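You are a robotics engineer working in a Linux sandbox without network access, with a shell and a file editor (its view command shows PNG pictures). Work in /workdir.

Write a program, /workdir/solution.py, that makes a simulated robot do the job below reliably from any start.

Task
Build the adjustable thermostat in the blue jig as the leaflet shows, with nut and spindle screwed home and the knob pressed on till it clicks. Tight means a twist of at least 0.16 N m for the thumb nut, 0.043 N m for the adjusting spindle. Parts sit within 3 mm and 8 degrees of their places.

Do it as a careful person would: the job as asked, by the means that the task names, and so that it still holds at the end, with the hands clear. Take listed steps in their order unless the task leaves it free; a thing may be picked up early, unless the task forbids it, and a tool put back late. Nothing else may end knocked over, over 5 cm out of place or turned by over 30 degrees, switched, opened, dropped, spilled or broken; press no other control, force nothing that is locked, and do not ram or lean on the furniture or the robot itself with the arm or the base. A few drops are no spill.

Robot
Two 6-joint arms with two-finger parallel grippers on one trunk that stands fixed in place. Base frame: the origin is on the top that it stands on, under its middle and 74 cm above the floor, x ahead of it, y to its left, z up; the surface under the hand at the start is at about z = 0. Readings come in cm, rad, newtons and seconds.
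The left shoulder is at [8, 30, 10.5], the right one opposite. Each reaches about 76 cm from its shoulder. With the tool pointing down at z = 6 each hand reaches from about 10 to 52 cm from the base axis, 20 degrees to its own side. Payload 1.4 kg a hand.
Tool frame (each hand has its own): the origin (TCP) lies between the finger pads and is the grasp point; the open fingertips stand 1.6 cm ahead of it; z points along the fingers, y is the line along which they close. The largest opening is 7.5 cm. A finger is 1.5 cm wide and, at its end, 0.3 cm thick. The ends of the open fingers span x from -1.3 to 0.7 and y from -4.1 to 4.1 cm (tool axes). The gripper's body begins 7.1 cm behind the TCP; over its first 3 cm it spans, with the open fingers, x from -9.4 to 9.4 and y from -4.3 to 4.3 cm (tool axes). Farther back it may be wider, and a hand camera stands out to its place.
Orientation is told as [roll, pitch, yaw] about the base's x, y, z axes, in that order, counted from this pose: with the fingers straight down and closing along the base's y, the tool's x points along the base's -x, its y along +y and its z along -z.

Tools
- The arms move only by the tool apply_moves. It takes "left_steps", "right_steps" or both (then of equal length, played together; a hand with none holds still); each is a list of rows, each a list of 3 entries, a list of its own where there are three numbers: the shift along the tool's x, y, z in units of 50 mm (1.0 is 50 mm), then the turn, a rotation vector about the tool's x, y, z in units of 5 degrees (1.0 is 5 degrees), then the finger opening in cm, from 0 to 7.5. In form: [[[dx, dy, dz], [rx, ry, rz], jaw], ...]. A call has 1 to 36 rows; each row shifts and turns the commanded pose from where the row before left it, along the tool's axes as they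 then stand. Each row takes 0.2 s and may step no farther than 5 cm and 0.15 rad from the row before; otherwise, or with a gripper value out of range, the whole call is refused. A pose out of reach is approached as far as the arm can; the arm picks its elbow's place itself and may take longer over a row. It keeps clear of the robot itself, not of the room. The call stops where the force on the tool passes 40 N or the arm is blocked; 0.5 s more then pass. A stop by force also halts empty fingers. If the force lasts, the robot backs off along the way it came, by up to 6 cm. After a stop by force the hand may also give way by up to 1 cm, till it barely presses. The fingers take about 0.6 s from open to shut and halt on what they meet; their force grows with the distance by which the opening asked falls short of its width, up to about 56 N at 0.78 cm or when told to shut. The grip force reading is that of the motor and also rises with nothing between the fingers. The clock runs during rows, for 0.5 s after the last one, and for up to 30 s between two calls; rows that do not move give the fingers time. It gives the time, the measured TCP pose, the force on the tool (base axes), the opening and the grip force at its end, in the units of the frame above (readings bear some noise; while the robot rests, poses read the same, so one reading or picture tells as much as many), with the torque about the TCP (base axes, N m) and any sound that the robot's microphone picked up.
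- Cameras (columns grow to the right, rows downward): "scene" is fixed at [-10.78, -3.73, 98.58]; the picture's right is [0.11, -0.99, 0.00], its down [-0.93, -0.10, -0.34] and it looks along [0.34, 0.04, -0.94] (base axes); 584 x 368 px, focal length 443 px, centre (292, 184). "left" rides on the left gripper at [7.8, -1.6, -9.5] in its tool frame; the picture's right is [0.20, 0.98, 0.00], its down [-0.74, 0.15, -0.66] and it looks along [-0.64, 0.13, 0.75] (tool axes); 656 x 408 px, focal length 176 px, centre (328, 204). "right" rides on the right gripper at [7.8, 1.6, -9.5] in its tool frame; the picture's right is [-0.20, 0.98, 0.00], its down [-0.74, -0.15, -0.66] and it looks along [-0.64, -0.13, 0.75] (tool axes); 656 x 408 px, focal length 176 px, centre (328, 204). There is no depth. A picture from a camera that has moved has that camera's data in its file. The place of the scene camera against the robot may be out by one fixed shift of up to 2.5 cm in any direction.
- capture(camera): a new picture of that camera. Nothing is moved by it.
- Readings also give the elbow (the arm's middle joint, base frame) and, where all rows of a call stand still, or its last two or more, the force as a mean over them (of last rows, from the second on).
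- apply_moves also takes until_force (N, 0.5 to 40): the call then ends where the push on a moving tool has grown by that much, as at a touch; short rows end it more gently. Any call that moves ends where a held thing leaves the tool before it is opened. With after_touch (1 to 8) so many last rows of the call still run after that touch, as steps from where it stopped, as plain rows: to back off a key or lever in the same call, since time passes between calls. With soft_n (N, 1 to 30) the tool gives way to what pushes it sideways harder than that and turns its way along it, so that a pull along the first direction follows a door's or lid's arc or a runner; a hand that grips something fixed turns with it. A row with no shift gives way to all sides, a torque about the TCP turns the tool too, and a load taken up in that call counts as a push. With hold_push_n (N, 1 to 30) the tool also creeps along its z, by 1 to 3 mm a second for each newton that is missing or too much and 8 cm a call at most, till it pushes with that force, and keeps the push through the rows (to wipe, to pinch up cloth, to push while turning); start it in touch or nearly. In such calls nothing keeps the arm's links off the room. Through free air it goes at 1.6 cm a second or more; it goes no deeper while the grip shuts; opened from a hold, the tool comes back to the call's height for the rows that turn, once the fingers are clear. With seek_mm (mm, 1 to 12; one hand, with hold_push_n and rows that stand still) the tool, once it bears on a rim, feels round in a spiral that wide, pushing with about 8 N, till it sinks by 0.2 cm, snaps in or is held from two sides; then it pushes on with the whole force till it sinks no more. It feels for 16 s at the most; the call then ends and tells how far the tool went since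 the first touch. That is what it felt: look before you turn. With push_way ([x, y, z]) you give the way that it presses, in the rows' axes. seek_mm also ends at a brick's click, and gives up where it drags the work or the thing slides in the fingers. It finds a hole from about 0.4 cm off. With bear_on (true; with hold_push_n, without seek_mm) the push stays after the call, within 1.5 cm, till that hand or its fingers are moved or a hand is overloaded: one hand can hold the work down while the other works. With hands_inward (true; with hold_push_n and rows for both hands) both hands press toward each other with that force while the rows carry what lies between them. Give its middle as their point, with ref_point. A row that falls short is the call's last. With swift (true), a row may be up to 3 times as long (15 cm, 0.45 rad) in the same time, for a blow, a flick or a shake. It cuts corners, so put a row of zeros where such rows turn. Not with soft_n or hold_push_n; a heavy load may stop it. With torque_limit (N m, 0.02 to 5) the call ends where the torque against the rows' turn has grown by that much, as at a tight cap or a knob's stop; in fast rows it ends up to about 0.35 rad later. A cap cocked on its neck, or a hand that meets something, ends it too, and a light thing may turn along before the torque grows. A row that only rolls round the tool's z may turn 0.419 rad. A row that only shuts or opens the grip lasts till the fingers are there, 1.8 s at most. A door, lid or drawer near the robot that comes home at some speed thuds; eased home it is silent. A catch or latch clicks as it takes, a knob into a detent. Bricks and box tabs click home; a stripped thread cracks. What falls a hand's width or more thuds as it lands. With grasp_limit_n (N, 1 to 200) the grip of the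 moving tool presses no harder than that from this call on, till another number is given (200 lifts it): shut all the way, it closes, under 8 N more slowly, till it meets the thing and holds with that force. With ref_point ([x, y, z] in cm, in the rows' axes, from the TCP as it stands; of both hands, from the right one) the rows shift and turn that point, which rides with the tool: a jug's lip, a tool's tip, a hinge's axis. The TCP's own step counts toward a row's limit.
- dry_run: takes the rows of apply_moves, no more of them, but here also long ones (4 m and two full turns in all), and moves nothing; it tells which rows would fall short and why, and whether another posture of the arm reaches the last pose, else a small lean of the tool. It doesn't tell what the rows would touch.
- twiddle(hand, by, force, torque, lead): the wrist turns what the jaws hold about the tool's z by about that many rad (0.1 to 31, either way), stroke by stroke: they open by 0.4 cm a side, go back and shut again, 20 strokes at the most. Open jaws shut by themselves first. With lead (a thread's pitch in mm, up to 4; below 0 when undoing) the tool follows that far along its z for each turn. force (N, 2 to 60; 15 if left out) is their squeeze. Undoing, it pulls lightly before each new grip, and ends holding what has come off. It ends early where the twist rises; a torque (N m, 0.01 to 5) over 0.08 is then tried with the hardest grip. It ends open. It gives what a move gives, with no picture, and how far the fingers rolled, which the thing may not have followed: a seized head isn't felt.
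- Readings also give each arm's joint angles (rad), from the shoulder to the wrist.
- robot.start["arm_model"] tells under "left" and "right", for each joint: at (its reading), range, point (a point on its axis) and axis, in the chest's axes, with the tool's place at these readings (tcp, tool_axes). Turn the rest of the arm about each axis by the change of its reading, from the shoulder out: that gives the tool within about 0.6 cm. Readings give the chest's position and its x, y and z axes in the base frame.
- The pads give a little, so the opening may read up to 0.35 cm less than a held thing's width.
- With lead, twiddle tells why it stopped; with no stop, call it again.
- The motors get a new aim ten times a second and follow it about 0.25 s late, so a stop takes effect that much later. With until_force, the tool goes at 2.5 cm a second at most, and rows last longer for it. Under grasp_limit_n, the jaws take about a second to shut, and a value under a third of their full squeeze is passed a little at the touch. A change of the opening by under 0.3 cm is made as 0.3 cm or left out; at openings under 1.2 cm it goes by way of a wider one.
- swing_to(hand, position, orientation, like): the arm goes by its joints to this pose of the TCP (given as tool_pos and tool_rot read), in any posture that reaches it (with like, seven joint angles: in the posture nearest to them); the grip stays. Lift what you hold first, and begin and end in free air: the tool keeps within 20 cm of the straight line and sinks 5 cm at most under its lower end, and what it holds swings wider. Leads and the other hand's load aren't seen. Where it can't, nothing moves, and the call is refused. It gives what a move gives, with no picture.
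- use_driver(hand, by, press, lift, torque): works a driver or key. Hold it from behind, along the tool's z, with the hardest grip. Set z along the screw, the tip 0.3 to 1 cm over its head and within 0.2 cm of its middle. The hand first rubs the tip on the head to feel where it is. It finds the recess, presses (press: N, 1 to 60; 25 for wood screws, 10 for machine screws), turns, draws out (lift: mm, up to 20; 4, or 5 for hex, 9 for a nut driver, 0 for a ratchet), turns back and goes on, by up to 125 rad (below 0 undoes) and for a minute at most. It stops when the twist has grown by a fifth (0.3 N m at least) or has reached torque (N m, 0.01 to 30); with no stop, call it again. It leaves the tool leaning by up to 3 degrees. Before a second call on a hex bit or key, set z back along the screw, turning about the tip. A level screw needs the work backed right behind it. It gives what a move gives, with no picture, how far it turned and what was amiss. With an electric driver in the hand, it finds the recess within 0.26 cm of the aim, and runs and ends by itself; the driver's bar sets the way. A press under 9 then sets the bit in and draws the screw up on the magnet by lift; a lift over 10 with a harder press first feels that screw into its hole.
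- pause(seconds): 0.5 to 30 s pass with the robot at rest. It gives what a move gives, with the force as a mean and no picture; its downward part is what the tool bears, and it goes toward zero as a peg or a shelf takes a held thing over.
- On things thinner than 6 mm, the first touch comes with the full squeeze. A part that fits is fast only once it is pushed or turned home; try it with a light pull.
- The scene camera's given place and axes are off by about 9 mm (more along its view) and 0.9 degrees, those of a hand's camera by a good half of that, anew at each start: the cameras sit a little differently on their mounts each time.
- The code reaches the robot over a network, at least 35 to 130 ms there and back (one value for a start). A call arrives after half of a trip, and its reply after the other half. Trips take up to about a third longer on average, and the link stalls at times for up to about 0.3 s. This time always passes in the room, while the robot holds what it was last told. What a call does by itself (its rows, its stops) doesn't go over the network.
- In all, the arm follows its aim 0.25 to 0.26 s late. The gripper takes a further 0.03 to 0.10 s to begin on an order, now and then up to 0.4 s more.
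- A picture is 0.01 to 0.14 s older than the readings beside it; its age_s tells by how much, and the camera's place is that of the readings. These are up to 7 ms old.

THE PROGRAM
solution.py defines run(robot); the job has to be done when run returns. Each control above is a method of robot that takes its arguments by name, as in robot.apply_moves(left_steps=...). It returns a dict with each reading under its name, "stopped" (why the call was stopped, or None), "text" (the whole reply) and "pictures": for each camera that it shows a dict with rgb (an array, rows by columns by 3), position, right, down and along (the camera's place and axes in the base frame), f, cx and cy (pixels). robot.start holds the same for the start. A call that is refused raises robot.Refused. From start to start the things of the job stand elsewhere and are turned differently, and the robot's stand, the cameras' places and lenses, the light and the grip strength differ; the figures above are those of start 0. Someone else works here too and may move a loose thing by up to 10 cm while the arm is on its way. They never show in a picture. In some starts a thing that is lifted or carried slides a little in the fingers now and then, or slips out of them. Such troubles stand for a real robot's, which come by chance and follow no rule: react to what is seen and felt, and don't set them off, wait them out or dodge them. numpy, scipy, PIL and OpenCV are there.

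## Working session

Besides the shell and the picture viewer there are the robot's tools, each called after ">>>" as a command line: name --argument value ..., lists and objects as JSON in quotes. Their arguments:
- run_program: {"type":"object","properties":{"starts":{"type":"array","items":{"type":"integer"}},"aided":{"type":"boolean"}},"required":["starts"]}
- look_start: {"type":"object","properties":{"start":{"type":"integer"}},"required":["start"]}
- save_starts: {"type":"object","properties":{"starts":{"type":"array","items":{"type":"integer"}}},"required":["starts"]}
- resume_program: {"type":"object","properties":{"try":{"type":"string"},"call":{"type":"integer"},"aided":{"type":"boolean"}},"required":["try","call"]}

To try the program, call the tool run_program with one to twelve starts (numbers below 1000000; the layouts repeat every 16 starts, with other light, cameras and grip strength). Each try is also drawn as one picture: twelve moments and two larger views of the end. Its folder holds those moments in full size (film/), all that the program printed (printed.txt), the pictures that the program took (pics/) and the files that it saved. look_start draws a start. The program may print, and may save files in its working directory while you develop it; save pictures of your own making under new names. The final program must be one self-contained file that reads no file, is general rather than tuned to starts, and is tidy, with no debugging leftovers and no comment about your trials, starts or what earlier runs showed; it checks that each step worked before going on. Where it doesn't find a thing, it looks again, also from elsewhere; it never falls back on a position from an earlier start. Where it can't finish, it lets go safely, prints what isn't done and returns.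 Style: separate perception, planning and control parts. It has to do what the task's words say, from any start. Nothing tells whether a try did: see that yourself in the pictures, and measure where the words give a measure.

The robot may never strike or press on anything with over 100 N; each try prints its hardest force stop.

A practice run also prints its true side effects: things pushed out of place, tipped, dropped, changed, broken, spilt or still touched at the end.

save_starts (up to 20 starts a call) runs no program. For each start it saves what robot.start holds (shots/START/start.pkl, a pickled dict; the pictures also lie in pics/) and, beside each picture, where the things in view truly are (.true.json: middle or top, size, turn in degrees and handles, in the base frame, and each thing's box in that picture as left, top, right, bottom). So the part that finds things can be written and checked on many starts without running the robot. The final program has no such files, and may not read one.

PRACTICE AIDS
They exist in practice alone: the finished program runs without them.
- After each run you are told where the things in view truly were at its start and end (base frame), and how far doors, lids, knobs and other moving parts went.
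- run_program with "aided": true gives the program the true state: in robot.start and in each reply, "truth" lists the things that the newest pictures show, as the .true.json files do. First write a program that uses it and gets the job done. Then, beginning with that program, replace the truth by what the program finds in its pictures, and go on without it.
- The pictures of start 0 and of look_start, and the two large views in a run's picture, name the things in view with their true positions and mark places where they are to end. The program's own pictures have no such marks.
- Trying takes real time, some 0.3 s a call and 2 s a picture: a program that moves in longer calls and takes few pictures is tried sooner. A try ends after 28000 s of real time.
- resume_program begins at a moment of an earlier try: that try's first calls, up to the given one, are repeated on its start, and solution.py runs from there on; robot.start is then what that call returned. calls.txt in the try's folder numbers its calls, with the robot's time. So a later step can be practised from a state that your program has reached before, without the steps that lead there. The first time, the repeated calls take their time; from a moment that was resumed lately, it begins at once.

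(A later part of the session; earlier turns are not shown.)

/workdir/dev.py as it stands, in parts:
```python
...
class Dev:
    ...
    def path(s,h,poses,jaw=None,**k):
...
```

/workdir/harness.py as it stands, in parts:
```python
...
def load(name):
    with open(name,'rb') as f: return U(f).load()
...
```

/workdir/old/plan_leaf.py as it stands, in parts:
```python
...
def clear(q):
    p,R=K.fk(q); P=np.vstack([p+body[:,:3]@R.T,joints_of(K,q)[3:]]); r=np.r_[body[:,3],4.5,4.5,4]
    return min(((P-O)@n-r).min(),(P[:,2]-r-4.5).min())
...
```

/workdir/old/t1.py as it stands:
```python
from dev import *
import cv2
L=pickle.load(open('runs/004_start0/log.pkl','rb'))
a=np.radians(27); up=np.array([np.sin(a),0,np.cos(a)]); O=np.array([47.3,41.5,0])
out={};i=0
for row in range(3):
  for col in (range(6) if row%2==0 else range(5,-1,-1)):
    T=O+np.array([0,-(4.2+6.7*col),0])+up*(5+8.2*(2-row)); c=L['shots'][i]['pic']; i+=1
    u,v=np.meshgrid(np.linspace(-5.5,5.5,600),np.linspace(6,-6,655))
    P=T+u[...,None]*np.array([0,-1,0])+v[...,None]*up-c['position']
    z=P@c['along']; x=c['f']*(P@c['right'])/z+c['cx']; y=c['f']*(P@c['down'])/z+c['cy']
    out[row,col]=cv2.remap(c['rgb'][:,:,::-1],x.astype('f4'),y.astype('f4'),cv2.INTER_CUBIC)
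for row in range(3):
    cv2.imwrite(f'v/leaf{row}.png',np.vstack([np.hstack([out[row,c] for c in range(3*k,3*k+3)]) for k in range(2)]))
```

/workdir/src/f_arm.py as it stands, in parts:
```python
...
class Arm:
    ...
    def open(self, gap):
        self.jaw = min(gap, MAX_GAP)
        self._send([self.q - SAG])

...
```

```bash
cd /workdir; grep -n "test\|CHECK\|stroke\|HEIGHT\|TEXT\|TRUTH\|STOP" runs/019_start5/log.txt | cut -c1-230 | sed -e 's/^[0-9]*://' | head -150
```

```text
[1391 114s] TRUTH [('nut', [27.5, 3.1, 6.1], 85.0, 0, [5.5, 6.7])]
[1413 190s] stroke tip [-2.13  0.21  4.13] q6 -1.790 lag [ -5. -14.  16.  -9.  -4. -24.] T [-0.05, -0.01, 0.07] F [1.2, -1.7, 2.1] grip 2.27 12.40
[1418 206s] HEIGHT 3.56
[1418 206s] TRUTH [('nut', [27.5, 3.1, 6.0], -128.0, 0, [5.4, 6.6]), ('spindle', [39.3, 9.8, 0.9], -35.0, 90, [0.0, 1.8])]
[1428 267s] stroke tip [-2.11  0.13  3.97] q6 -1.818 lag [ -5. -15.  14.  -9.   1. -17.] T [0.04, 0.04, 0.07] F [1.8, -4.2, 1.6] grip 2.31 13.90
[1433 278s] HEIGHT 3.51
[1433 278s] TRUTH [('nut', [27.5, 3.1, 6.0], 15.0, 0, [5.4, 6.6]), ('spindle', [39.3, 9.8, 0.9], -35.0, 90, [0.0, 1.8])]
[1438 343s] stroke tip [-2.07  0.16  4.03] q6 -1.817 lag [ -6. -10.  12.  -5.  -3. -22.] T [0.01, 0.04, 0.02] F [0.8, -2.0, 1.5] grip 2.31 11.30
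[1443 356s] HEIGHT 3.47
[1443 356s] TRUTH [('nut', [27.5, 3.1, 5.9], 162.0, 0, [5.3, 6.5]), ('spindle', [39.3, 9.8, 0.9], -35.0, 90, [0.0, 1.8])]
[1448 413s] stroke tip [-2.09  0.16  4.01] q6 -1.825 lag [ -6. -10.  13.  -7.  -2. -17.] T [-0.03, 0.02, 0.04] F [1.7, -3.4, 1.5] grip 2.20 10.40
[1453 425s] HEIGHT 3.41
[1453 425s] TRUTH [('nut', [27.5, 3.1, 5.9], -51.0, 0, [5.3, 6.5]), ('spindle', [39.3, 9.8, 0.9], -35.0, 90, [0.0, 1.8])]
[1457 479s] stroke tip [-2.12  0.16  3.95] q6 -1.825 lag [ -4. -13.  17. -12.  -0. -18.] T [-0.09, -0.02, 0.06] F [0.3, -3.7, 2.2] grip 2.24 8.80
[1462 491s] HEIGHT 3.36
[1462 491s] TRUTH [('nut', [27.5, 3.1, 5.8], 91.0, 0, [5.2, 6.4]), ('spindle', [39.3, 9.8, 0.9], -35.0, 90, [0.0, 1.8])]
[1466 543s] stroke tip [-2.12  0.13  3.88] q6 -1.815 lag [ -7. -17.  21. -17.  -3. -24.] T [-0.09, 0.0, 0.08] F [0.7, -2.4, 2.6] grip 2.31 9.50
[1471 554s] HEIGHT 3.31
[1471 554s] TRUTH [('nut', [27.5, 3.1, 5.8], -127.0, 0, [5.2, 6.4]), ('spindle', [39.3, 9.8, 0.9], -35.0, 90, [0.0, 1.8])]
[1476 605s] stroke tip [-2.13  0.22  3.8 ] q6 -1.826 lag [ -4. -13.  15.  -9.  -3. -16.] T [-0.06, 0.02, 0.07] F [0.3, -2.8, 2.1] grip 2.34 12.00
[1481 617s] HEIGHT 3.26
[1481 617s] TRUTH [('nut', [27.5, 3.1, 5.7], 17.0, 0, [5.1, 6.3]), ('spindle', [39.3, 9.8, 0.9], -35.0, 90, [0.0, 1.8])]
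[1485 670s] stroke tip [-2.11 -0.03  3.76] q6 -1.817 lag [ -7. -12.  15. -12.   4. -25.] T [-0.07, 0.03, 0.07] F [0.4, -2.9, 1.9] grip 2.20 8.70
[1490 681s] HEIGHT 3.21
[1490 681s] TRUTH [('nut', [27.5, 3.1, 5.7], 173.0, 0, [5.1, 6.3]), ('spindle', [39.3, 9.8, 0.9], -35.0, 90, [0.0, 1.8])]
[1494 728s] stroke tip [-2.09  0.15  3.77] q6 -1.820 lag [ -5. -12.  16. -10.   0. -21.] T [-0.04, 0.0, 0.09] F [1.0, -2.0, 3.0] grip 2.24 13.30
[1499 738s] HEIGHT 3.17
[1499 738s] TRUTH [('nut', [27.5, 3.1, 5.6], -44.0, 0, [5.0, 6.2]), ('spindle', [39.3, 9.8, 0.9], -35.0, 90, [0.0, 1.8])]
[1503 784s] stroke tip [-2.12  0.12  3.71] q6 -1.811 lag [ -6. -11.  14.  -8.  -2. -30.] T [-0.02, 0.03, 0.15] F [1.2, -2.8, 1.4] grip 2.31 11.20
[1508 791s] HEIGHT 3.12
[1508 791s] TRUTH [('nut', [27.5, 3.1, 5.6], 101.0, 0, [5.0, 6.2]), ('spindle', [39.3, 9.8, 0.9], -35.0, 90, [0.0, 1.8])]
[1511 827s] stroke tip [-2.2   0.28  3.49] q6 -1.817 lag [ -4. -13.   9.  -2.  -8. -21.] T [-0.04, -0.01, 0.02] F [0.6, -2.8, 0.7] grip 2.27 7.80
[1516 836s] HEIGHT 3.11
[1516 836s] TRUTH [('nut', [27.5, 3.1, 5.6], 76.0, 0, [5.0, 6.2]), ('spindle', [39.3, 9.8, 0.9], -35.0, 90, [0.0, 1.8])]
[1520 873s] stroke tip [-2.2   0.23  3.51] q6 -1.819 lag [ -5. -17.  16. -12.  -6. -19.] T [-0.02, -0.04, 0.13] F [1.3, -3.7, -0.1] grip 2.34 9.20
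[1525 881s] HEIGHT 3.11
[1525 881s] TRUTH [('nut', [27.5, 3.1, 5.6], 67.0, 0, [5.0, 6.2]), ('spindle', [39.3, 9.8, 0.9], -35.0, 90, [0.0, 1.8])]
[1525 881s] CHECKPOINT 11a call 1525
[1528 884s] test0 tip [-2.19 -0.12  3.34] q6 1.579 lag [ -1.  22. -19.  12.   3. -23.] T [-0.02, 0.0, 0.07] F [-2.6, 3.0, -1.8] grip 3.64 0.10
[1529 884s] test0 tip [-2.14 -0.19  3.37] q6 1.429 lag [  1.  23. -21.  13.   4. -22.] T [-0.02, -0.05, 0.01] F [-2.9, 3.2, -0.6] grip 3.64 0.10
[1530 885s] test0 tip [-2.13 -0.09  3.47] q6 1.281 lag [  7.  25. -18.  13.   3. -21.] T [-0.05, -0.04, 0.02] F [-2.9, 3.4, -1.5] grip 3.64 0.10
[1531 885s] test0 tip [-2.15 -0.16  3.39] q6 1.137 lag [  8.  22. -19.  11.   4. -20.] T [-0.02, -0.01, 0.04] F [-1.9, 2.8, -0.4] grip 3.64 0.10
[1532 889s] test0 tip [-2.08 -0.17  3.43] q6 0.995 lag [  6.  21. -16.  11.   3. -20.] T [-0.04, -0.02, 0.05] F [-3.1, 2.9, -1.8] grip 3.64 0.00
[1533 891s] test0 tip [-1.99 -0.26  3.47] q6 0.861 lag [  3.  21. -14.   8.   2. -25.] T [-0.06, -0.06, 0.02] F [-1.9, 4.3, -0.8] grip 3.64 0.10
[1534 893s] test0 tip [-2.11 -0.23  3.47] q6 0.721 lag [  6.  21. -14.   6.   2. -22.] T [0.01, -0.02, 0.04] F [-2.5, 3.8, -1.1] grip 3.64 0.10
[1535 895s] test0 tip [-2.1  -0.31  3.47] q6 0.586 lag [  5.  25. -19.  10.   3. -23.] T [-0.03, 0.0, 0.04] F [-1.4, 2.9, -0.8] grip 3.64 0.00
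[1537 899s] TRUTH [('bracket', [27.5, 1.0, 4.0], -91.0, 0, [1.9, 6.1]), ('nut', [27.5, 3.1, 5.6], 67.0, 0, [5.0, 6.2])]
[1548 923s] test10 tip [-2.09 -0.07  3.54] q6 1.569 lag [ -2.  20.  -9.   6.   2. -13.] T [0.03, -0.01, 0.07] F [-2.8, 2.9, -0.1] grip 2.20 10.70
[1549 932s] test10 tip [-2.05 -0.1   3.55] q6 1.448 lag [ -0.  27. -17.  10.  -1. -41.] T [-0.02, -0.02, 0.22] F [-2.3, 2.6, -0.3] grip 2.24 12.70
[1550 946s] test10 tip [-2.05 -0.08  3.53] q6 1.291 lag [  5.  23. -13.   8.  -0. -31.] T [0.08, 0.02, 0.22] F [-2.5, 2.4, -0.7] grip 2.27 12.40
[1551 960s] test10 tip [-2.07 -0.04  3.54] q6 1.142 lag [  8.  26. -17.  13.   1. -25.] T [0.03, 0.01, 0.15] F [-2.0, 2.3, 0.1] grip 2.34 11.80
[1552 969s] test10 tip [-2.06 -0.06  3.52] q6 1.004 lag [  8.  22. -12.   8.   1. -28.] T [0.0, 0.04, 0.11] F [-2.4, 1.9, 0.8] grip 2.31 11.90
[1553 977s] test10 tip [-2.06 -0.08  3.55] q6 0.858 lag [  7.  18.  -6.   2.   1. -22.] T [-0.03, 0.0, 0.06] F [-2.5, 3.5, -0.5] grip 2.27 9.10
[1554 987s] test10 tip [-2.05 -0.06  3.57] q6 0.720 lag [  8.  21. -10.   7.   2. -22.] T [-0.03, 0.02, 0.17] F [-1.5, 3.3, -0.2] grip 2.17 10.50
[1555 996s] test10 tip [-2.02 -0.08  3.55] q6 0.602 lag [  8.  19.  -7.   3.  -0. -40.] T [0.02, -0.03, 0.22] F [-2.8, 2.9, 0.1] grip 2.24 14.00
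[1557 1005s] TRUTH [('bracket', [27.5, 1.0, 4.0], -91.0, 0, [1.9, 6.1]), ('nut', [27.5, 3.1, 5.6], 62.0, 0, [5.0, 6.2])]
[1566 1042s] test25 tip [-2.14 -0.    3.56] q6 1.569 lag [ -2.  20.  -8.   5.  -1. -14.] T [-0.01, 0.01, 0.0] F [-1.7, 2.1, -0.1] grip 2.20 21.10
[1567 1055s] test25 tip [-2.1   0.02  3.56] q6 1.438 lag [  1.  19.  -6.   2.  -4. -31.] T [0.06, -0.03, 0.19] F [-3.2, 2.9, 0.0] grip 2.17 23.60
[1568 1065s] test25 tip [-2.08  0.03  3.56] q6 1.316 lag [  7.  23. -12.   4.  -3. -55.] T [0.01, -0.02, 0.37] F [-3.0, 2.3, 0.2] grip 2.17 23.60
[1569 1076s] test25 tip [-2.03  0.07  3.55] q6 1.168 lag [ 10.  20.  -9.   4.   0. -51.] T [0.07, -0.01, 0.38] F [-3.1, 3.7, -0.9] grip 2.20 24.10
[1570 1089s] test25 tip [-2.03  0.01  3.53] q6 1.030 lag [  9.  28. -19.  14.  -1. -54.] T [0.02, 0.02, 0.37] F [-2.1, 3.2, -0.4] grip 2.27 28.20
[1571 1105s] test25 tip [-2.   -0.14  3.56] q6 0.867 lag [  5.  25. -14.  10.  -0. -30.] T [0.03, -0.02, 0.19] F [-2.3, 3.0, 0.2] grip 2.31 24.50
[1572 1119s] test25 tip [-2.02 -0.14  3.56] q6 0.722 lag [  5.  21. -10.   6.   1. -24.] T [0.02, 0.0, 0.12] F [-2.8, 3.7, 0.4] grip 2.27 23.00
[1573 1135s] test25 tip [-1.96 -0.06  3.55] q6 0.575 lag [  5.  19.  -7.   8.   1. -12.] T [0.04, 0.01, 0.06] F [-2.2, 2.9, -0.4] grip 2.17 23.00
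[1575 1149s] TRUTH [('bracket', [27.4, 1.0, 4.0], -90.0, 0, [1.9, 6.1]), ('nut', [27.4, 3.1, 5.6], 52.0, 0, [5.0, 6.2])]
[1583 1181s] test40 tip [-2.11  0.1   3.59] q6 1.612 lag [  0.  23. -12.   7.   2. -44.] T [0.01, 0.04, 0.24] F [-1.8, 1.8, -0.1] grip 2.27 34.40
[1584 1192s] test40 tip [-2.03 -0.01  3.56] q6 1.455 lag [  1.  24. -14.  10.  -0. -36.] T [0.0, 0.04, 0.13] F [-2.0, 2.9, 0.1] grip 2.24 32.50
[1585 1205s] test40 tip [-2.09  0.04  3.56] q6 1.294 lag [  7.  24. -14.  12.   0. -21.] T [0.01, -0.02, 0.11] F [-2.1, 2.9, 0.2] grip 2.13 32.50
[1586 1216s] test40 tip [-2.08  0.18  3.55] q6 1.179 lag [ 13.  18.  -6.   3.  -1. -50.] T [-0.03, -0.02, 0.38] F [-2.3, 2.8, 0.0] grip 2.13 31.90
[1587 1226s] test40 tip [-2.06  0.2   3.55] q6 1.050 lag [ 14.  24. -13.  10.  -1. -63.] T [0.08, -0.01, 0.42] F [-1.9, 2.3, 0.1] grip 2.13 32.10
[1588 1236s] test40 tip [-2.03  0.21  3.55] q6 0.913 lag [ 14.  16.  -3.   1.  -3. -65.] T [-0.09, -0.07, 0.46] F [-2.6, 3.9, -0.1] grip 2.17 32.50
[1589 1247s] test40 tip [-1.97  0.28  3.55] q6 0.777 lag [ 15.  24. -13.  15.  -4. -67.] T [-0.05, 0.04, 0.4] F [-2.3, 3.3, -0.2] grip 2.20 36.00
[1590 1259s] test40 tip [-1.89  0.37  3.56] q6 0.630 lag [ 12.  21.  -7.  16. -10. -55.] T [0.01, -0.02, 0.39] F [-0.6, 3.4, -0.1] grip 2.27 38.80
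[1592 1266s] TRUTH [('bracket', [27.5, 1.0, 4.0], -91.0, 0, [1.9, 6.1]), ('nut', [27.5, 3.1, 5.6], 29.0, 0, [5.0, 6.2])]
[1601 1292s] test200 tip [-2.13  0.07  3.52] q6 1.626 lag [ -2.  24. -14.   5.  -1. -65.] T [-0.04, -0.06, 0.49] F [-2.6, 2.1, 0.6] grip 2.13 58.80
[1602 1304s] test200 tip [-2.02  0.01  3.53] q6 1.489 lag [  0.  19.  -8.  -2.  -2. -77.] T [-0.08, -0.08, 0.61] F [-4.2, 2.8, -0.7] grip 2.13 59.20
[1603 1315s] test200 tip [-1.99 -0.03  3.55] q6 1.352 lag [  7.  18.  -7.  -5.   1. -86.] T [-0.07, -0.08, 0.67] F [-3.3, 3.0, -0.1] grip 2.13 58.80
[1604 1327s] test200 tip [-1.99 -0.03  3.55] q6 1.212 lag [ 10.  24. -14.   2.   2. -89.] T [-0.03, -0.03, 0.75] F [-3.7, 3.8, -0.9] grip 2.13 58.90
[1605 1336s] test200 tip [-2.02  0.01  3.55] q6 1.078 lag [ 13.  23. -14.   1.   2. -97.] T [-0.06, 0.0, 0.77] F [-2.2, 3.0, -0.3] grip 2.17 59.30
[1606 1348s] test200 tip [-2.02 -0.02  3.56] q6 0.923 lag [ 12.  20.  -9.  -1.   0. -82.] T [-0.13, -0.08, 0.53] F [-3.1, 3.7, -0.5] grip 2.27 58.90
[1607 1360s] test200 tip [-2.05  0.    3.55] q6 0.759 lag [ 12.  23. -13.   7.   1. -55.] T [-0.12, 0.03, 0.35] F [-2.4, 3.1, 0.3] grip 2.27 59.20
[1608 1370s] test200 tip [-2.05 -0.12  3.5 ] q6 0.587 lag [  5.  20. -10.   7.  -1. -20.] T [-0.05, -0.03, 0.01] F [-2.0, 3.1, 0.5] grip 2.20 59.10
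[1610 1384s] TRUTH [('bracket', [27.5, 1.0, 4.0], -89.0, 0, [1.9, 6.1]), ('nut', [27.5, 3.1, 5.6], 3.0, 0, [5.0, 6.2])]
[1615 1402s] CHECKPOINT 11 call 1615
[1681 1508s] TRUTH [('bracket', [27.5, 1.0, 4.0], -90.0, 0, [1.9, 6.1]), ('spindle', [27.5, 0.3, 7.2], -159.0, 0, [4.9, 9.6])]
[1702 1575s] stroke tip [ 0.47 -0.11  5.24] q6 1.780 lag [  4. -13.  13.  -8.   3.  14.] T [0.03, -0.02, 0.09] F [2.8, 2.3, 1.6] grip 1.68 6.60
[1707 1592s] HEIGHT 3.06
[1707 1592s] TRUTH [('nut', [27.5, 3.1, 5.6], 2.0, 0, [5.0, 6.2]), ('spindle', [27.5, 0.3, 7.2], -10.0, 0, [4.8, 9.5])]
[1711 1634s] stroke tip [ 0.44 -0.12  5.12] q6 1.786 lag [  3. -15.  14.  -6.   3.  18.] T [0.05, 0.02, 0.06] F [2.6, 1.9, 2.1] grip 1.71 4.60
[1716 1648s] HEIGHT 3.01
[1716 1648s] TRUTH [('nut', [27.5, 3.1, 5.6], 2.0, 0, [5.0, 6.2]), ('spindle', [27.5, 0.3, 7.1], 139.0, 0, [4.7, 9.5])]
[1721 1690s] stroke tip [ 0.47 -0.05  5.02] q6 1.787 lag [  5. -18.  15.  -6.   3.  20.] T [0.02, -0.06, 0.06] F [1.8, 2.2, 1.4] grip 1.71 6.70
[1726 1702s] HEIGHT 2.95
[1726 1702s] TRUTH [('nut', [27.5, 3.1, 5.6], 2.0, 0, [5.0, 6.2]), ('spindle', [27.5, 0.3, 7.0], -77.0, 0, [4.7, 9.4])]
[1731 1745s] stroke tip [ 0.47 -0.08  5.06] q6 1.797 lag [ 3. -9.  9. -1.  0. 17.] T [-0.02, -0.04, 0.04] F [2.4, 2.0, 1.7] grip 1.71 7.40
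[1736 1755s] HEIGHT 2.88
[1736 1755s] TRUTH [('nut', [27.5, 3.1, 5.6], 2.0, 0, [5.0, 6.2]), ('spindle', [27.5, 0.3, 7.0], 66.0, 0, [4.6, 9.3])]
[1740 1794s] stroke tip [ 0.51 -0.1   4.88] q6 1.799 lag [  4. -19.  17. -11.   1.  16.] T [0.02, -0.01, 0.04] F [2.9, 2.0, 1.4] grip 1.71 7.30
[1745 1804s] HEIGHT 2.81
[1745 1804s] TRUTH [('nut', [27.5, 3.1, 5.6], 2.0, 0, [5.0, 6.2]), ('spindle', [27.5, 0.3, 6.9], -152.0, 0, [4.6, 9.3])]
[1750 1844s] stroke tip [ 0.54 -0.07  4.78] q6 1.794 lag [  4. -15.  11.  -4.  -1.  19.] T [0.02, -0.04, 0.08] F [3.1, 2.1, 1.8] grip 1.68 8.00
[1755 1854s] HEIGHT 2.74
[1755 1854s] TRUTH [('nut', [27.5, 3.1, 5.6], 2.0, 0, [5.0, 6.2]), ('spindle', [27.4, 0.3, 6.9], -9.0, 0, [4.5, 9.2])]
[1759 1893s] stroke tip [ 0.52 -0.08  4.76] q6 1.790 lag [  6. -14.  10.  -4.   4.  19.] T [0.02, 0.0, 0.09] F [3.5, 2.5, 1.6] grip 1.71 4.90
[1764 1903s] HEIGHT 2.70
[1764 1903s] TRUTH [('nut', [27.5, 3.1, 5.6], 2.0, 0, [5.0, 6.2]), ('spindle', [27.5, 0.3, 6.8], 142.0, 0, [4.4, 9.2])]
[1768 1934s] stroke tip [ 0.46 -0.04  4.68] q6 1.794 lag [  4. -19.  17.  -7.  -1.  16.] T [0.01, 0.04, 0.05] F [2.5, 1.7, 1.1] grip 1.71 7.20
[1773 1942s] HEIGHT 2.64
[1773 1942s] TRUTH [('nut', [27.5, 3.1, 5.6], 3.0, 0, [5.0, 6.2]), ('spindle', [27.5, 0.3, 6.7], -71.0, 0, [4.4, 9.1])]
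[1778 1970s] stroke tip [ 0.47 -0.18  4.76] q6 1.778 lag [  3. -10.   9.  -4.   4.  19.] T [0.0, 0.0, 0.05] F [1.4, 0.8, 0.4] grip 1.71 6.50
[1783 1979s] HEIGHT 2.59
[1783 1979s] TRUTH [('nut', [27.5, 3.1, 5.6], 2.0, 0, [5.0, 6.2]), ('spindle', [27.5, 0.3, 6.7], 76.0, 0, [4.3, 9.0])]
[1788 2010s] stroke tip [ 0.49 -0.11  4.65] q6 1.788 lag [  5. -18.  18. -11.   3.  22.] T [0.0, -0.04, 0.09] F [1.9, 2.9, 1.4] grip 1.71 6.60
[1793 2022s] HEIGHT 2.53
[1793 2022s] TRUTH [('nut', [27.5, 3.1, 5.6], 2.0, 0, [5.0, 6.2]), ('spindle', [27.5, 0.3, 6.6], -139.0, 0, [4.3, 9.0])]
[1798 2059s] stroke tip [ 0.15 -0.1   4.74] q6 1.795 lag [  1. -16.  20.  -3.   7.  18.] T [-0.1, 0.01, 0.09] F [3.0, 3.6, 1.2] grip 1.75 5.10
[1803 2104s] HEIGHT 2.44
[1803 2104s] TRUTH [('nut', [28.8, 3.3, 5.9], -17.0, 8, [5.1, 6.7]), ('spindle', [27.8, 0.7, 6.8], -178.0, 8, [4.4, 9.3])]
[1807 2159s] stroke tip [ 0.53 -0.1   4.52] q6 1.792 lag [  2. -16.  17. -11.  -3.  20.] T [-0.03, 0.01, 0.08] F [2.5, 2.1, 1.0] grip 1.75 5.60
[1812 2193s] HEIGHT 2.50
[1812 2193s] TRUTH [('nut', [28.5, -2.6, 5.9], -160.0, 0, [5.3, 6.5]), ('spindle', [27.7, 0.0, 6.9], 38.0, 0, [4.6, 9.3])]
[1812 2193s] CHECKPOINT 12a call 1812
[1816 2196s] test0 tip [0.73 0.04 4.51] q6 -1.625 lag [  2.  20. -13.  11.  -2.  20.] T [0.06, -0.02, 0.03] F [-1.7, -4.0, -0.7] grip 2.94 0.00
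[1817 2196s] test0 tip [0.8  0.06 4.54] q6 -1.474 lag [ -1.  22. -15.  11.  -2.  19.] T [0.05, -0.02, 0.04] F [-1.4, -3.8, -1.5] grip 2.94 0.00
[1818 2197s] test0 tip [0.83 0.07 4.56] q6 -1.329 lag [ -3.  25. -17.  12.  -2.  21.] T [0.07, -0.01, 0.07] F [-1.7, -4.2, -2.4] grip 2.94 0.00
[1819 2198s] test0 tip [0.76 0.15 4.61] q6 -1.187 lag [ -5.  23. -13.  12.  -2.  23.] T [0.01, -0.05, 0.1] F [-1.5, -4.1, -0.2] grip 2.94 0.00
[1820 2198s] test0 tip [0.87 0.11 4.64] q6 -1.040 lag [ -4.  24. -14.   9.  -2.  19.] T [0.04, -0.04, 0.01] F [-1.9, -3.5, -1.0] grip 2.94 0.10
[1821 2199s] test0 tip [ 0.74 -0.01  4.51] q6 -0.902 lag [-10.  25. -20.  16.  -3.  21.] T [0.05, -0.02, 0.04] F [-2.9, -4.0, -0.8] grip 2.94 0.00
[1822 2199s] test0 tip [0.78 0.12 4.57] q6 -0.765 lag [ -6.  24. -16.  13.  -1.  23.] T [0.02, 0.0, 0.04] F [-2.1, -3.6, -0.3] grip 2.94 0.00
[1823 2200s] test0 tip [0.79 0.11 4.57] q6 -0.627 lag [ -6.  23. -16.  13.  -2.  23.] T [0.0, -0.02, 0.02] F [-2.5, -3.8, -1.3] grip 2.94 0.00
[1825 2201s] TRUTH [('bracket', [27.9, -0.6, 4.3], 107.0, 0, [2.2, 6.4]), ('spindle', [27.7, 0.0, 6.9], 38.0, 0, [4.6, 9.3])]
[1837 2226s] test5 tip [0.67 0.02 4.6 ] q6 -1.634 lag [  6.  21. -13.  12.   6.  28.] T [0.04, 0.01, 0.09] F [-1.4, -2.8, 0.1] grip 1.75 5.30
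[1838 2233s] test5 tip [0.6  0.06 4.6 ] q6 -1.480 lag [  2.  20. -11.  14.   6.  24.] T [0.02, 0.04, 0.07] F [-1.6, -3.6, -0.1] grip 1.75 5.30
[1839 2243s] test5 tip [0.61 0.08 4.61] q6 -1.335 lag [ -2.  27. -21.  23.   5.  26.] T [0.0, -0.01, 0.09] F [-2.4, -3.1, 0.3] grip 1.71 4.10
[1840 2251s] test5 tip [0.54 0.05 4.6 ] q6 -1.190 lag [ -7.  24. -17.  21.   5.  26.] T [0.02, 0.05, 0.1] F [-2.1, -4.1, -0.5] grip 1.71 4.10
[1841 2260s] test5 tip [0.45 0.07 4.6 ] q6 -1.050 lag [ -9.  21. -13.  19.   2.  28.] T [0.02, 0.02, 0.06] F [-1.5, -2.9, 0.1] grip 1.75 5.50
[1842 2270s] test5 tip [0.44 0.25 4.61] q6 -0.900 lag [-5. 16. -5. 18.  1. 18.] T [0.01, 0.04, 0.09] F [-1.2, -2.2, -0.1] grip 1.65 6.80
[1843 2284s] STOP apply_moves stopped in row 3 (right hand): the held thing left the tool; the commanded pose is now the measured one
    r=self.screw_home(part,step); checkpoint(job,'12a'); test(part,step,*r,(0,5,12,25,40,200)); checkpoint(job,'12')
  File "solution.py", line 28, in test
    arm._send(list(cm[k:k+3])); rep(arm,f'test{f}')
```

View /workdir/runs/019_start5/film.png

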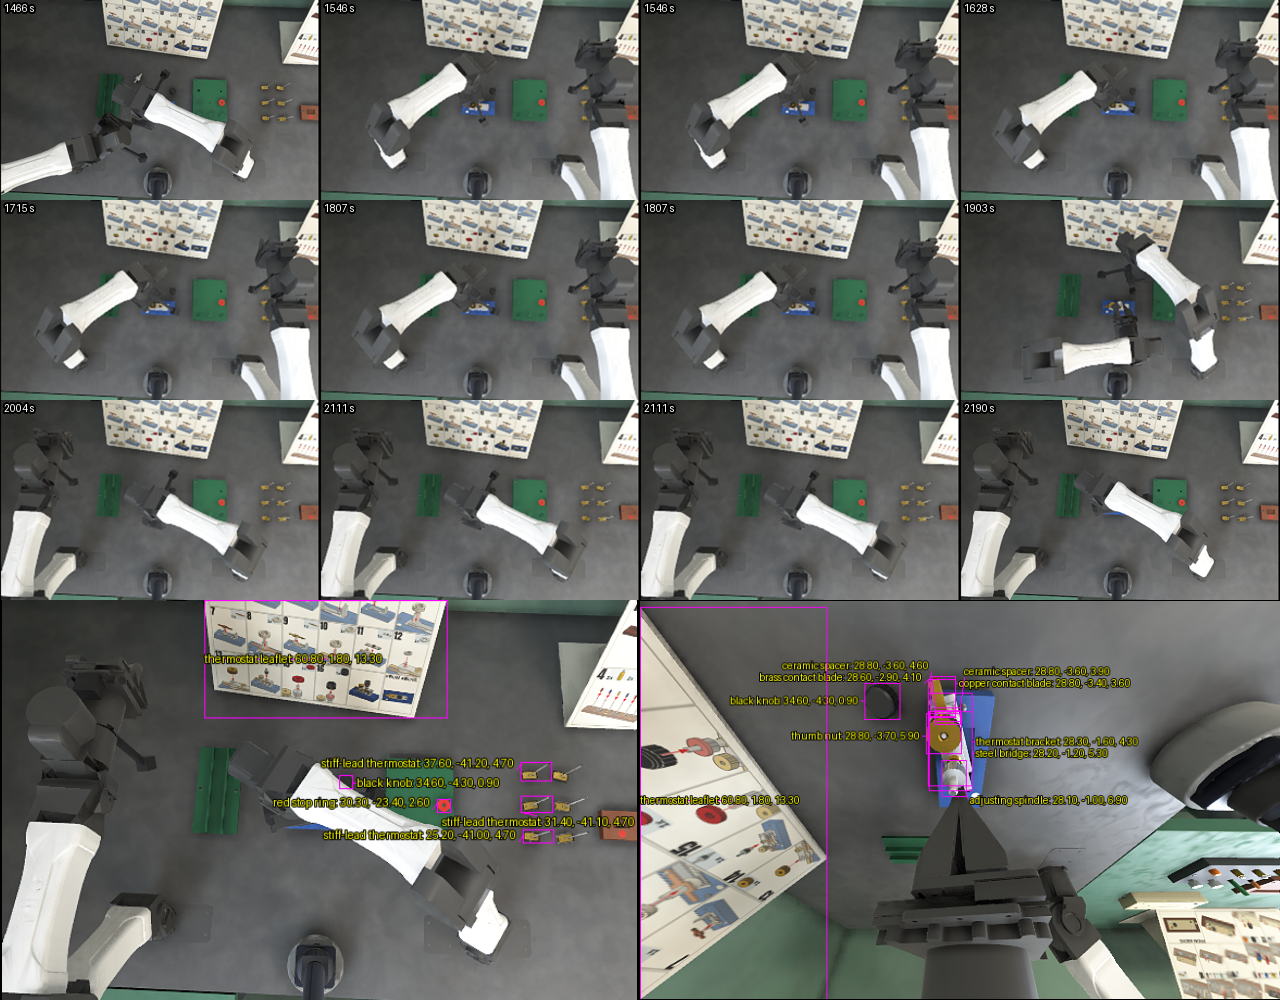

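```bash
cd /workdir
cat t1.py; python3 - <<'E'
import sys; sys.path.insert(0,'/workdir')
from harness import *
for k in (5,7):
    first,stills,sc,truth=load(f'runs/011_start{k}/stills.pkl')
    ims=[]
    for s in first+stills:
        im=s.rgb[::-1,::-1,::-1].astype('u1').copy(); im[~s.clear[::-1,::-1]]//=2; ims.append(im); print(s.camera.place)
    ims.append(cv2.resize(sc['rgb'][:,:,::-1],(656,408)))
    while len(ims)%4: ims.append(0*ims[0])
    cv2.imwrite(f'v/st{k}.png',np.vstack([np.hstack(ims[i:i+4]) for i in range(0,len(ims),4)]))
E
```

```text
from harness import *
import harness
instrument(); harness.LOG[0]=sys.stdout
job,calls,truth=load('runs/017_start5/ck_nut.pkl'); self=job
for a in job.rig.arms: a.load=None
step=STEPS[12]
part = next(part for part in self.scene.parts if part.name == step.name and part not in self.stack)
w=part.world; c=part.middle
for yaw in np.arange(0,6.2,.52):
    part.put(pose(c,yaw)@pose(-c)@w)
    way = self.planner.transfer(part, part.world, self.on_guide(step, step.release), step.clear + 1.0 - step.release,STEEP_LEANS)Traceback (most recent call last):
  File "<stdin>", line 4, in <module>
ValueError: too many values to unpack (expected 4)
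```

View /workdir/v/st7.png

```text
The path /workdir/v/st7.png does not exist. Please provide a valid path.
```

```bash
cd /workdir && grep -n "stills.pkl" -B6 runs/011_start5/solution.py; python3 - <<'E'
import sys; sys.path.insert(0,'/workdir')
from harness import *
d=load(f'runs/011_start5/stills.pkl'); print([type(x) for x in d])
E
```

```text
4-    robot=start(robot,keep=True); job=Job(robot)
5-    first=job.set_up(); log({k:(f.place,np.degrees(yaw_of(f.world)).round(1)) for k,f in job.scene.fixtures.items()},loud=True)
6-    stills=job.survey(); log({k:(f.place,np.degrees(yaw_of(f.world)).round(1)) for k,f in job.scene.fixtures.items()},loud=True)
7-    for a in job.rig.arms: job.park(a); log(a.side,a.faults.local*np.r_[[1e3]*12,10,10,10,1e3,1e3,1e3])
8-    scene=robot.capture(camera='scene')['pictures']['scene']
9-    for s in first+stills: s.__dict__.pop('tints',None); s.rgb=s.rgb.astype('u1')
10:    save('stills.pkl',(first,stills,scene,robot.truth,robot.now))
[<class 'list'>, <class 'list'>, <class 'dict'>, <class 'dict'>, <class 'list'>]
```

```bash
cd /workdir && python3 - <<'E'
import sys; sys.path.insert(0,'/workdir')
from harness import *
for k in (5,7):
    first,stills,sc,truth,now=load(f'runs/011_start{k}/stills.pkl')
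    ims=[]
    for s in first+stills:
        im=s.rgb[::-1,::-1,::-1].astype('u1').copy(); im[~s.clear[::-1,::-1]]//=2; ims.append(im)
    ims.append(cv2.resize(sc['rgb'][:,:,::-1],(656,408)))
    while len(ims)%4: ims.append(0*ims[0])
    cv2.imwrite(f'v/st{k}.png',np.vstack([np.hstack(ims[i:i+4]) for i in range(0,len(ims),4)]))
E
```

```text
(no output)
```

View /workdir/v/st7.png

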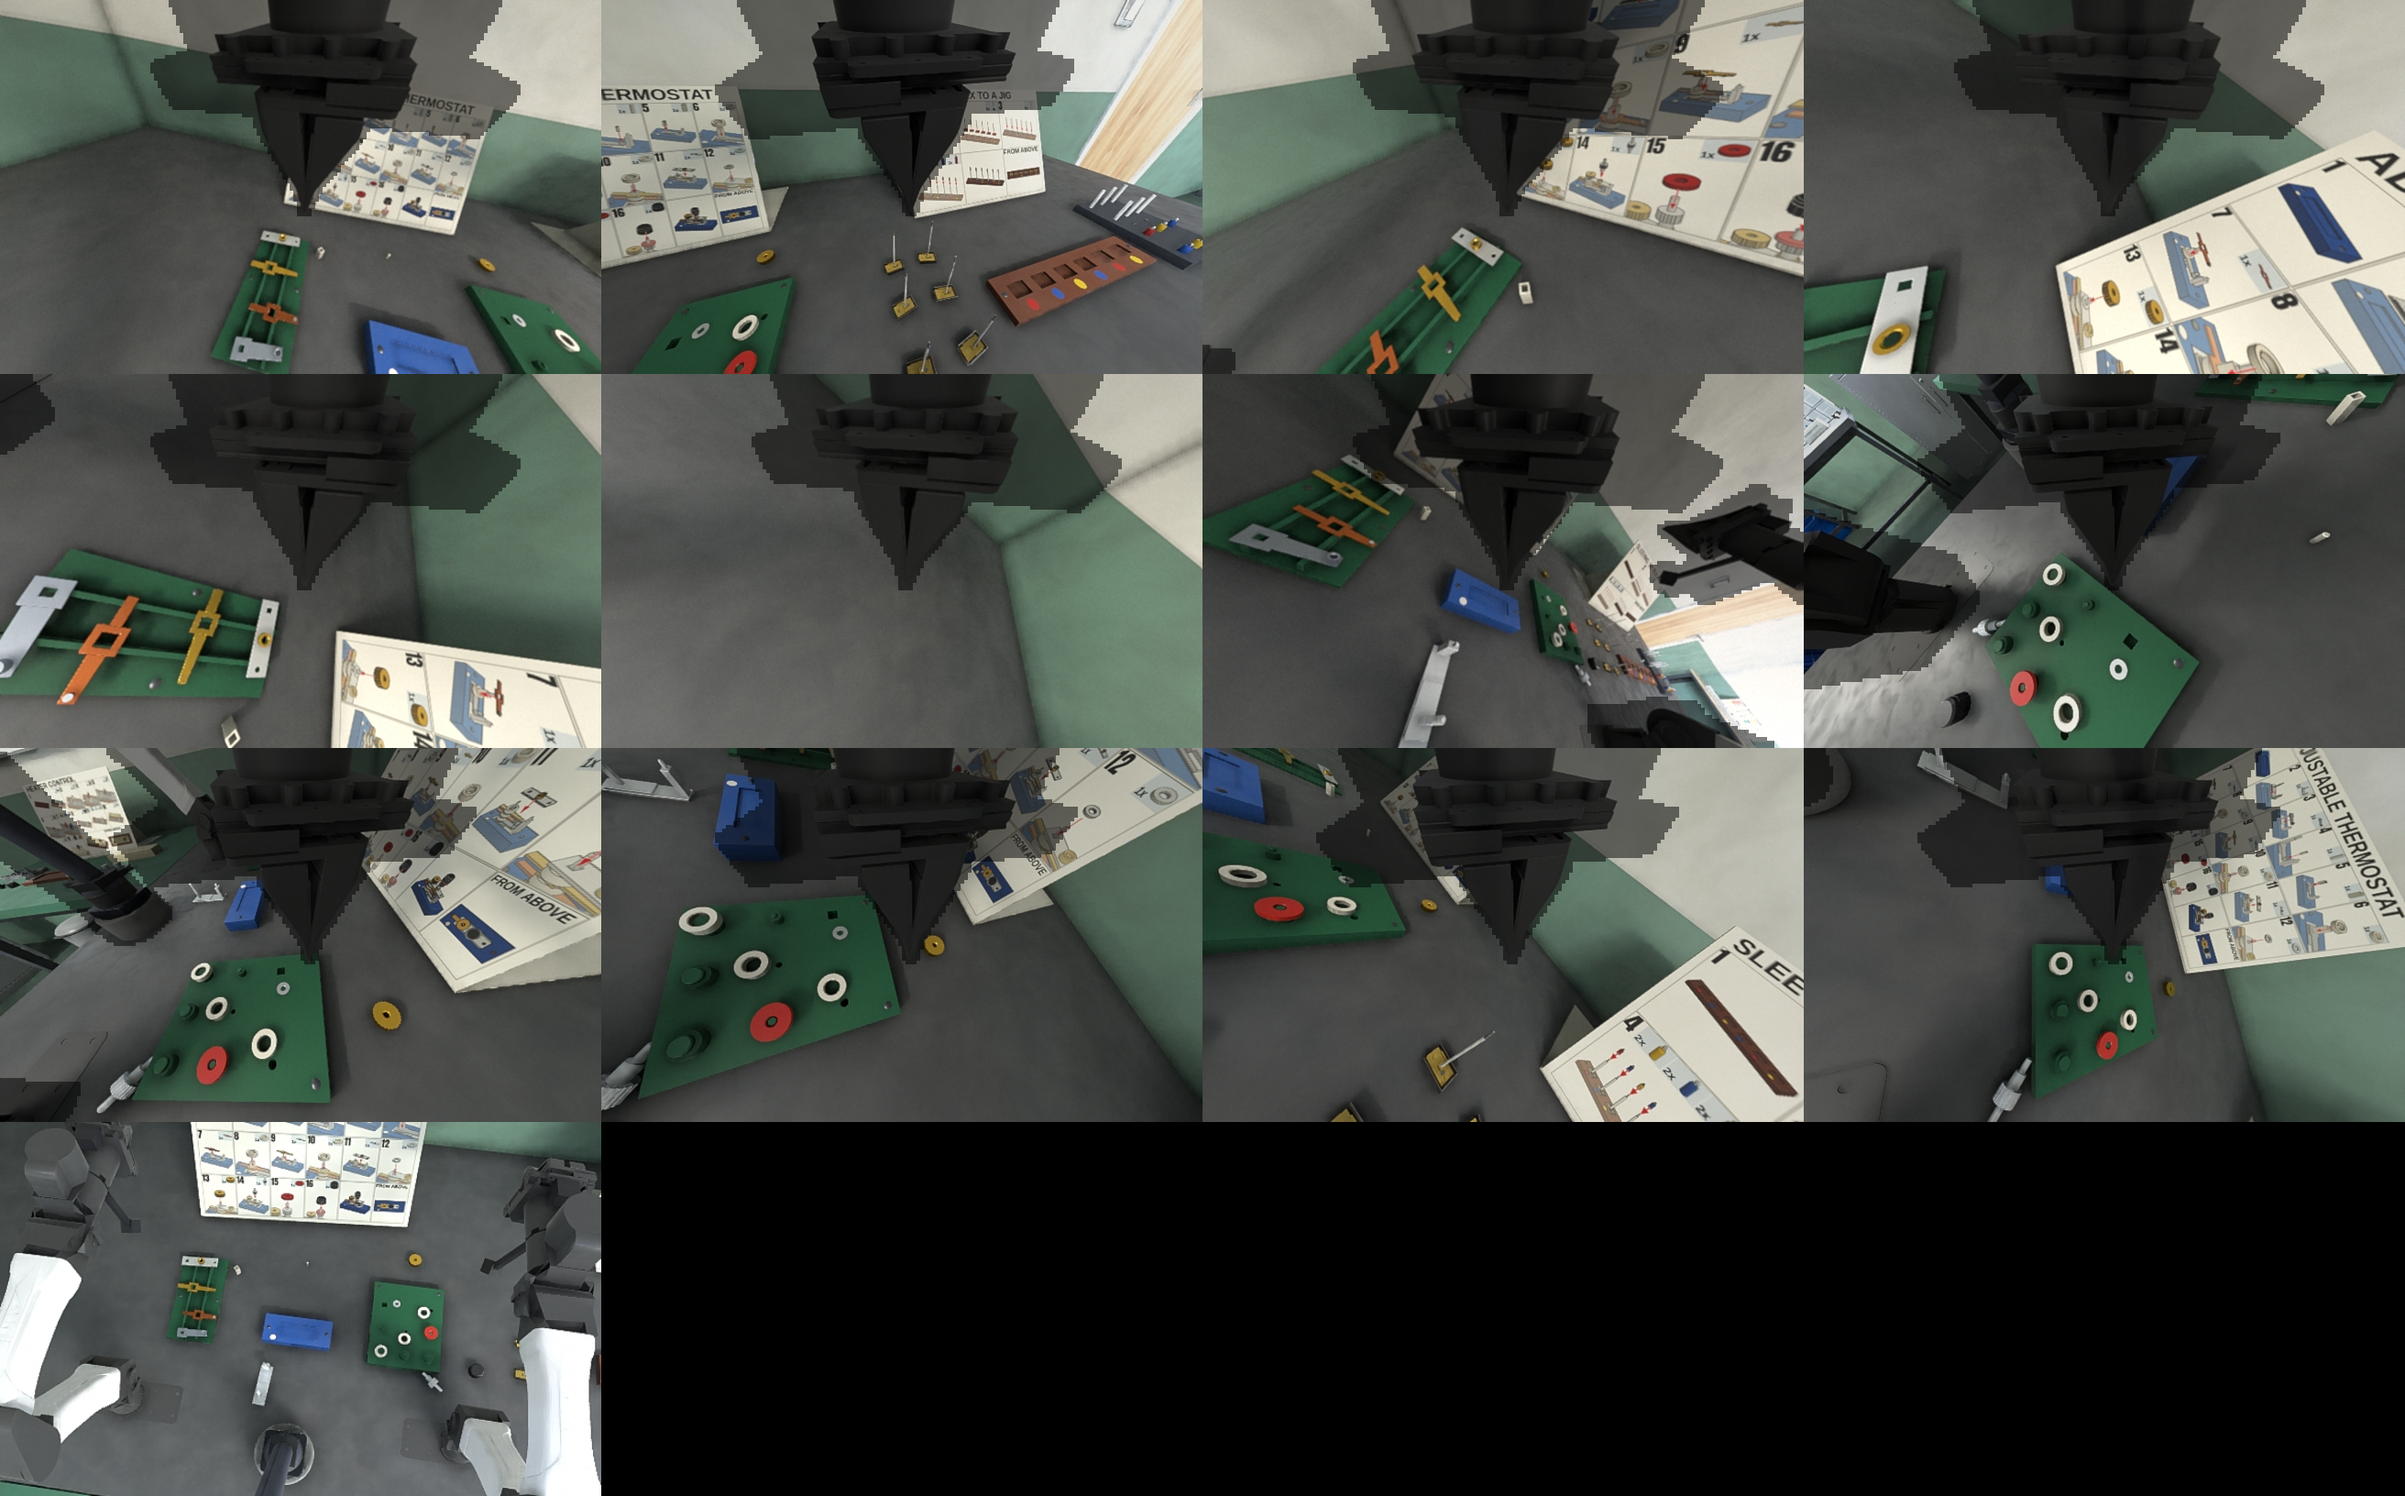

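```bash
cd /workdir && cp -r src old/src_before_find && python3 - <<'E'
import sys,json; sys.path.insert(0,'/workdir')
from harness import *
for k in range(16):
    seen={}
    for c in ('scene','left','right'):
        d=json.load(open(f'shots/{k}/pics/000_{c}.true.json'))
        for t in (d if isinstance(d,list) else d.get('things',[])):
            seen[(t['name'],tuple(t['centre']))]=t
    print(k,[(t['name'][:14],t['centre'],t['yaw'],t.get('size')) for t in seen.values() if 'leaflet' in t['name']], [(t['centre'][:2]) for t in seen.values() if 'stiff' in t['name']][:3])
print({t['name'] for t in seen.values()}); print([t for t in seen.values() if 'stiff' in t['name']][0])
E
```

```text
0 [] [[37.6, -31.2], [37.6, -37.3]]
1 [] [[37.6, -41.2]]
2 [] [[32.6, -36.2], [32.6, -42.3]]
3 [] [[32.6, -36.2], [32.6, -42.3], [26.4, -36.1]]
4 [] [[32.6, -31.2], [32.6, -37.3]]
5 [] [[37.6, -41.2], [31.4, -41.1], [37.6, -47.3]]
6 [] [[37.6, -41.2], [31.4, -41.1], [37.6, -47.3]]
7 [] [[32.6, -41.2]]
8 [] [[32.6, -36.2], [32.6, -42.3], [26.4, -36.1]]
9 [('thermostat lea', [52.1, 24.6, 13.3], -88.0, [42.0, 19.3, 26.5])] [[32.6, -32.3]]
10 [] [[37.6, -41.2], [31.4, -41.1]]
11 [] [[37.6, -46.2], [31.4, -46.1], [25.2, -46.0]]
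12 [] [[32.6, -36.2], [32.6, -42.3], [26.4, -36.1]]
13 [] [[32.6, -36.2]]
14 [] [[37.6, -41.2], [31.4, -41.1]]
15 [('thermostat lea', [55.5, -9.4, 13.3], -87.0, [42.0, 19.3, 26.5])] [[32.6, -51.2], [26.4, -51.1], [32.6, -57.3]]
{'thumb nut', 'black knob', 'steel bridge', 'red stop ring', 'brass contact blade', 'bimetal strip', 'stiff-lead thermostat', 'copper contact blade', 'thermostat bracket', 'square ceramic tube', 'thermostat leaflet', 'ceramic spacer'}
{'name': 'stiff-lead thermostat', 'centre': [32.6, -51.2, 4.7], 'size': [3.0, 1.8, 9.4], 'yaw': -84.0, 'tilt': 0, 'foot_top_z': [0.0, 9.4], 'box': [18, 105, 142, 151]}
```

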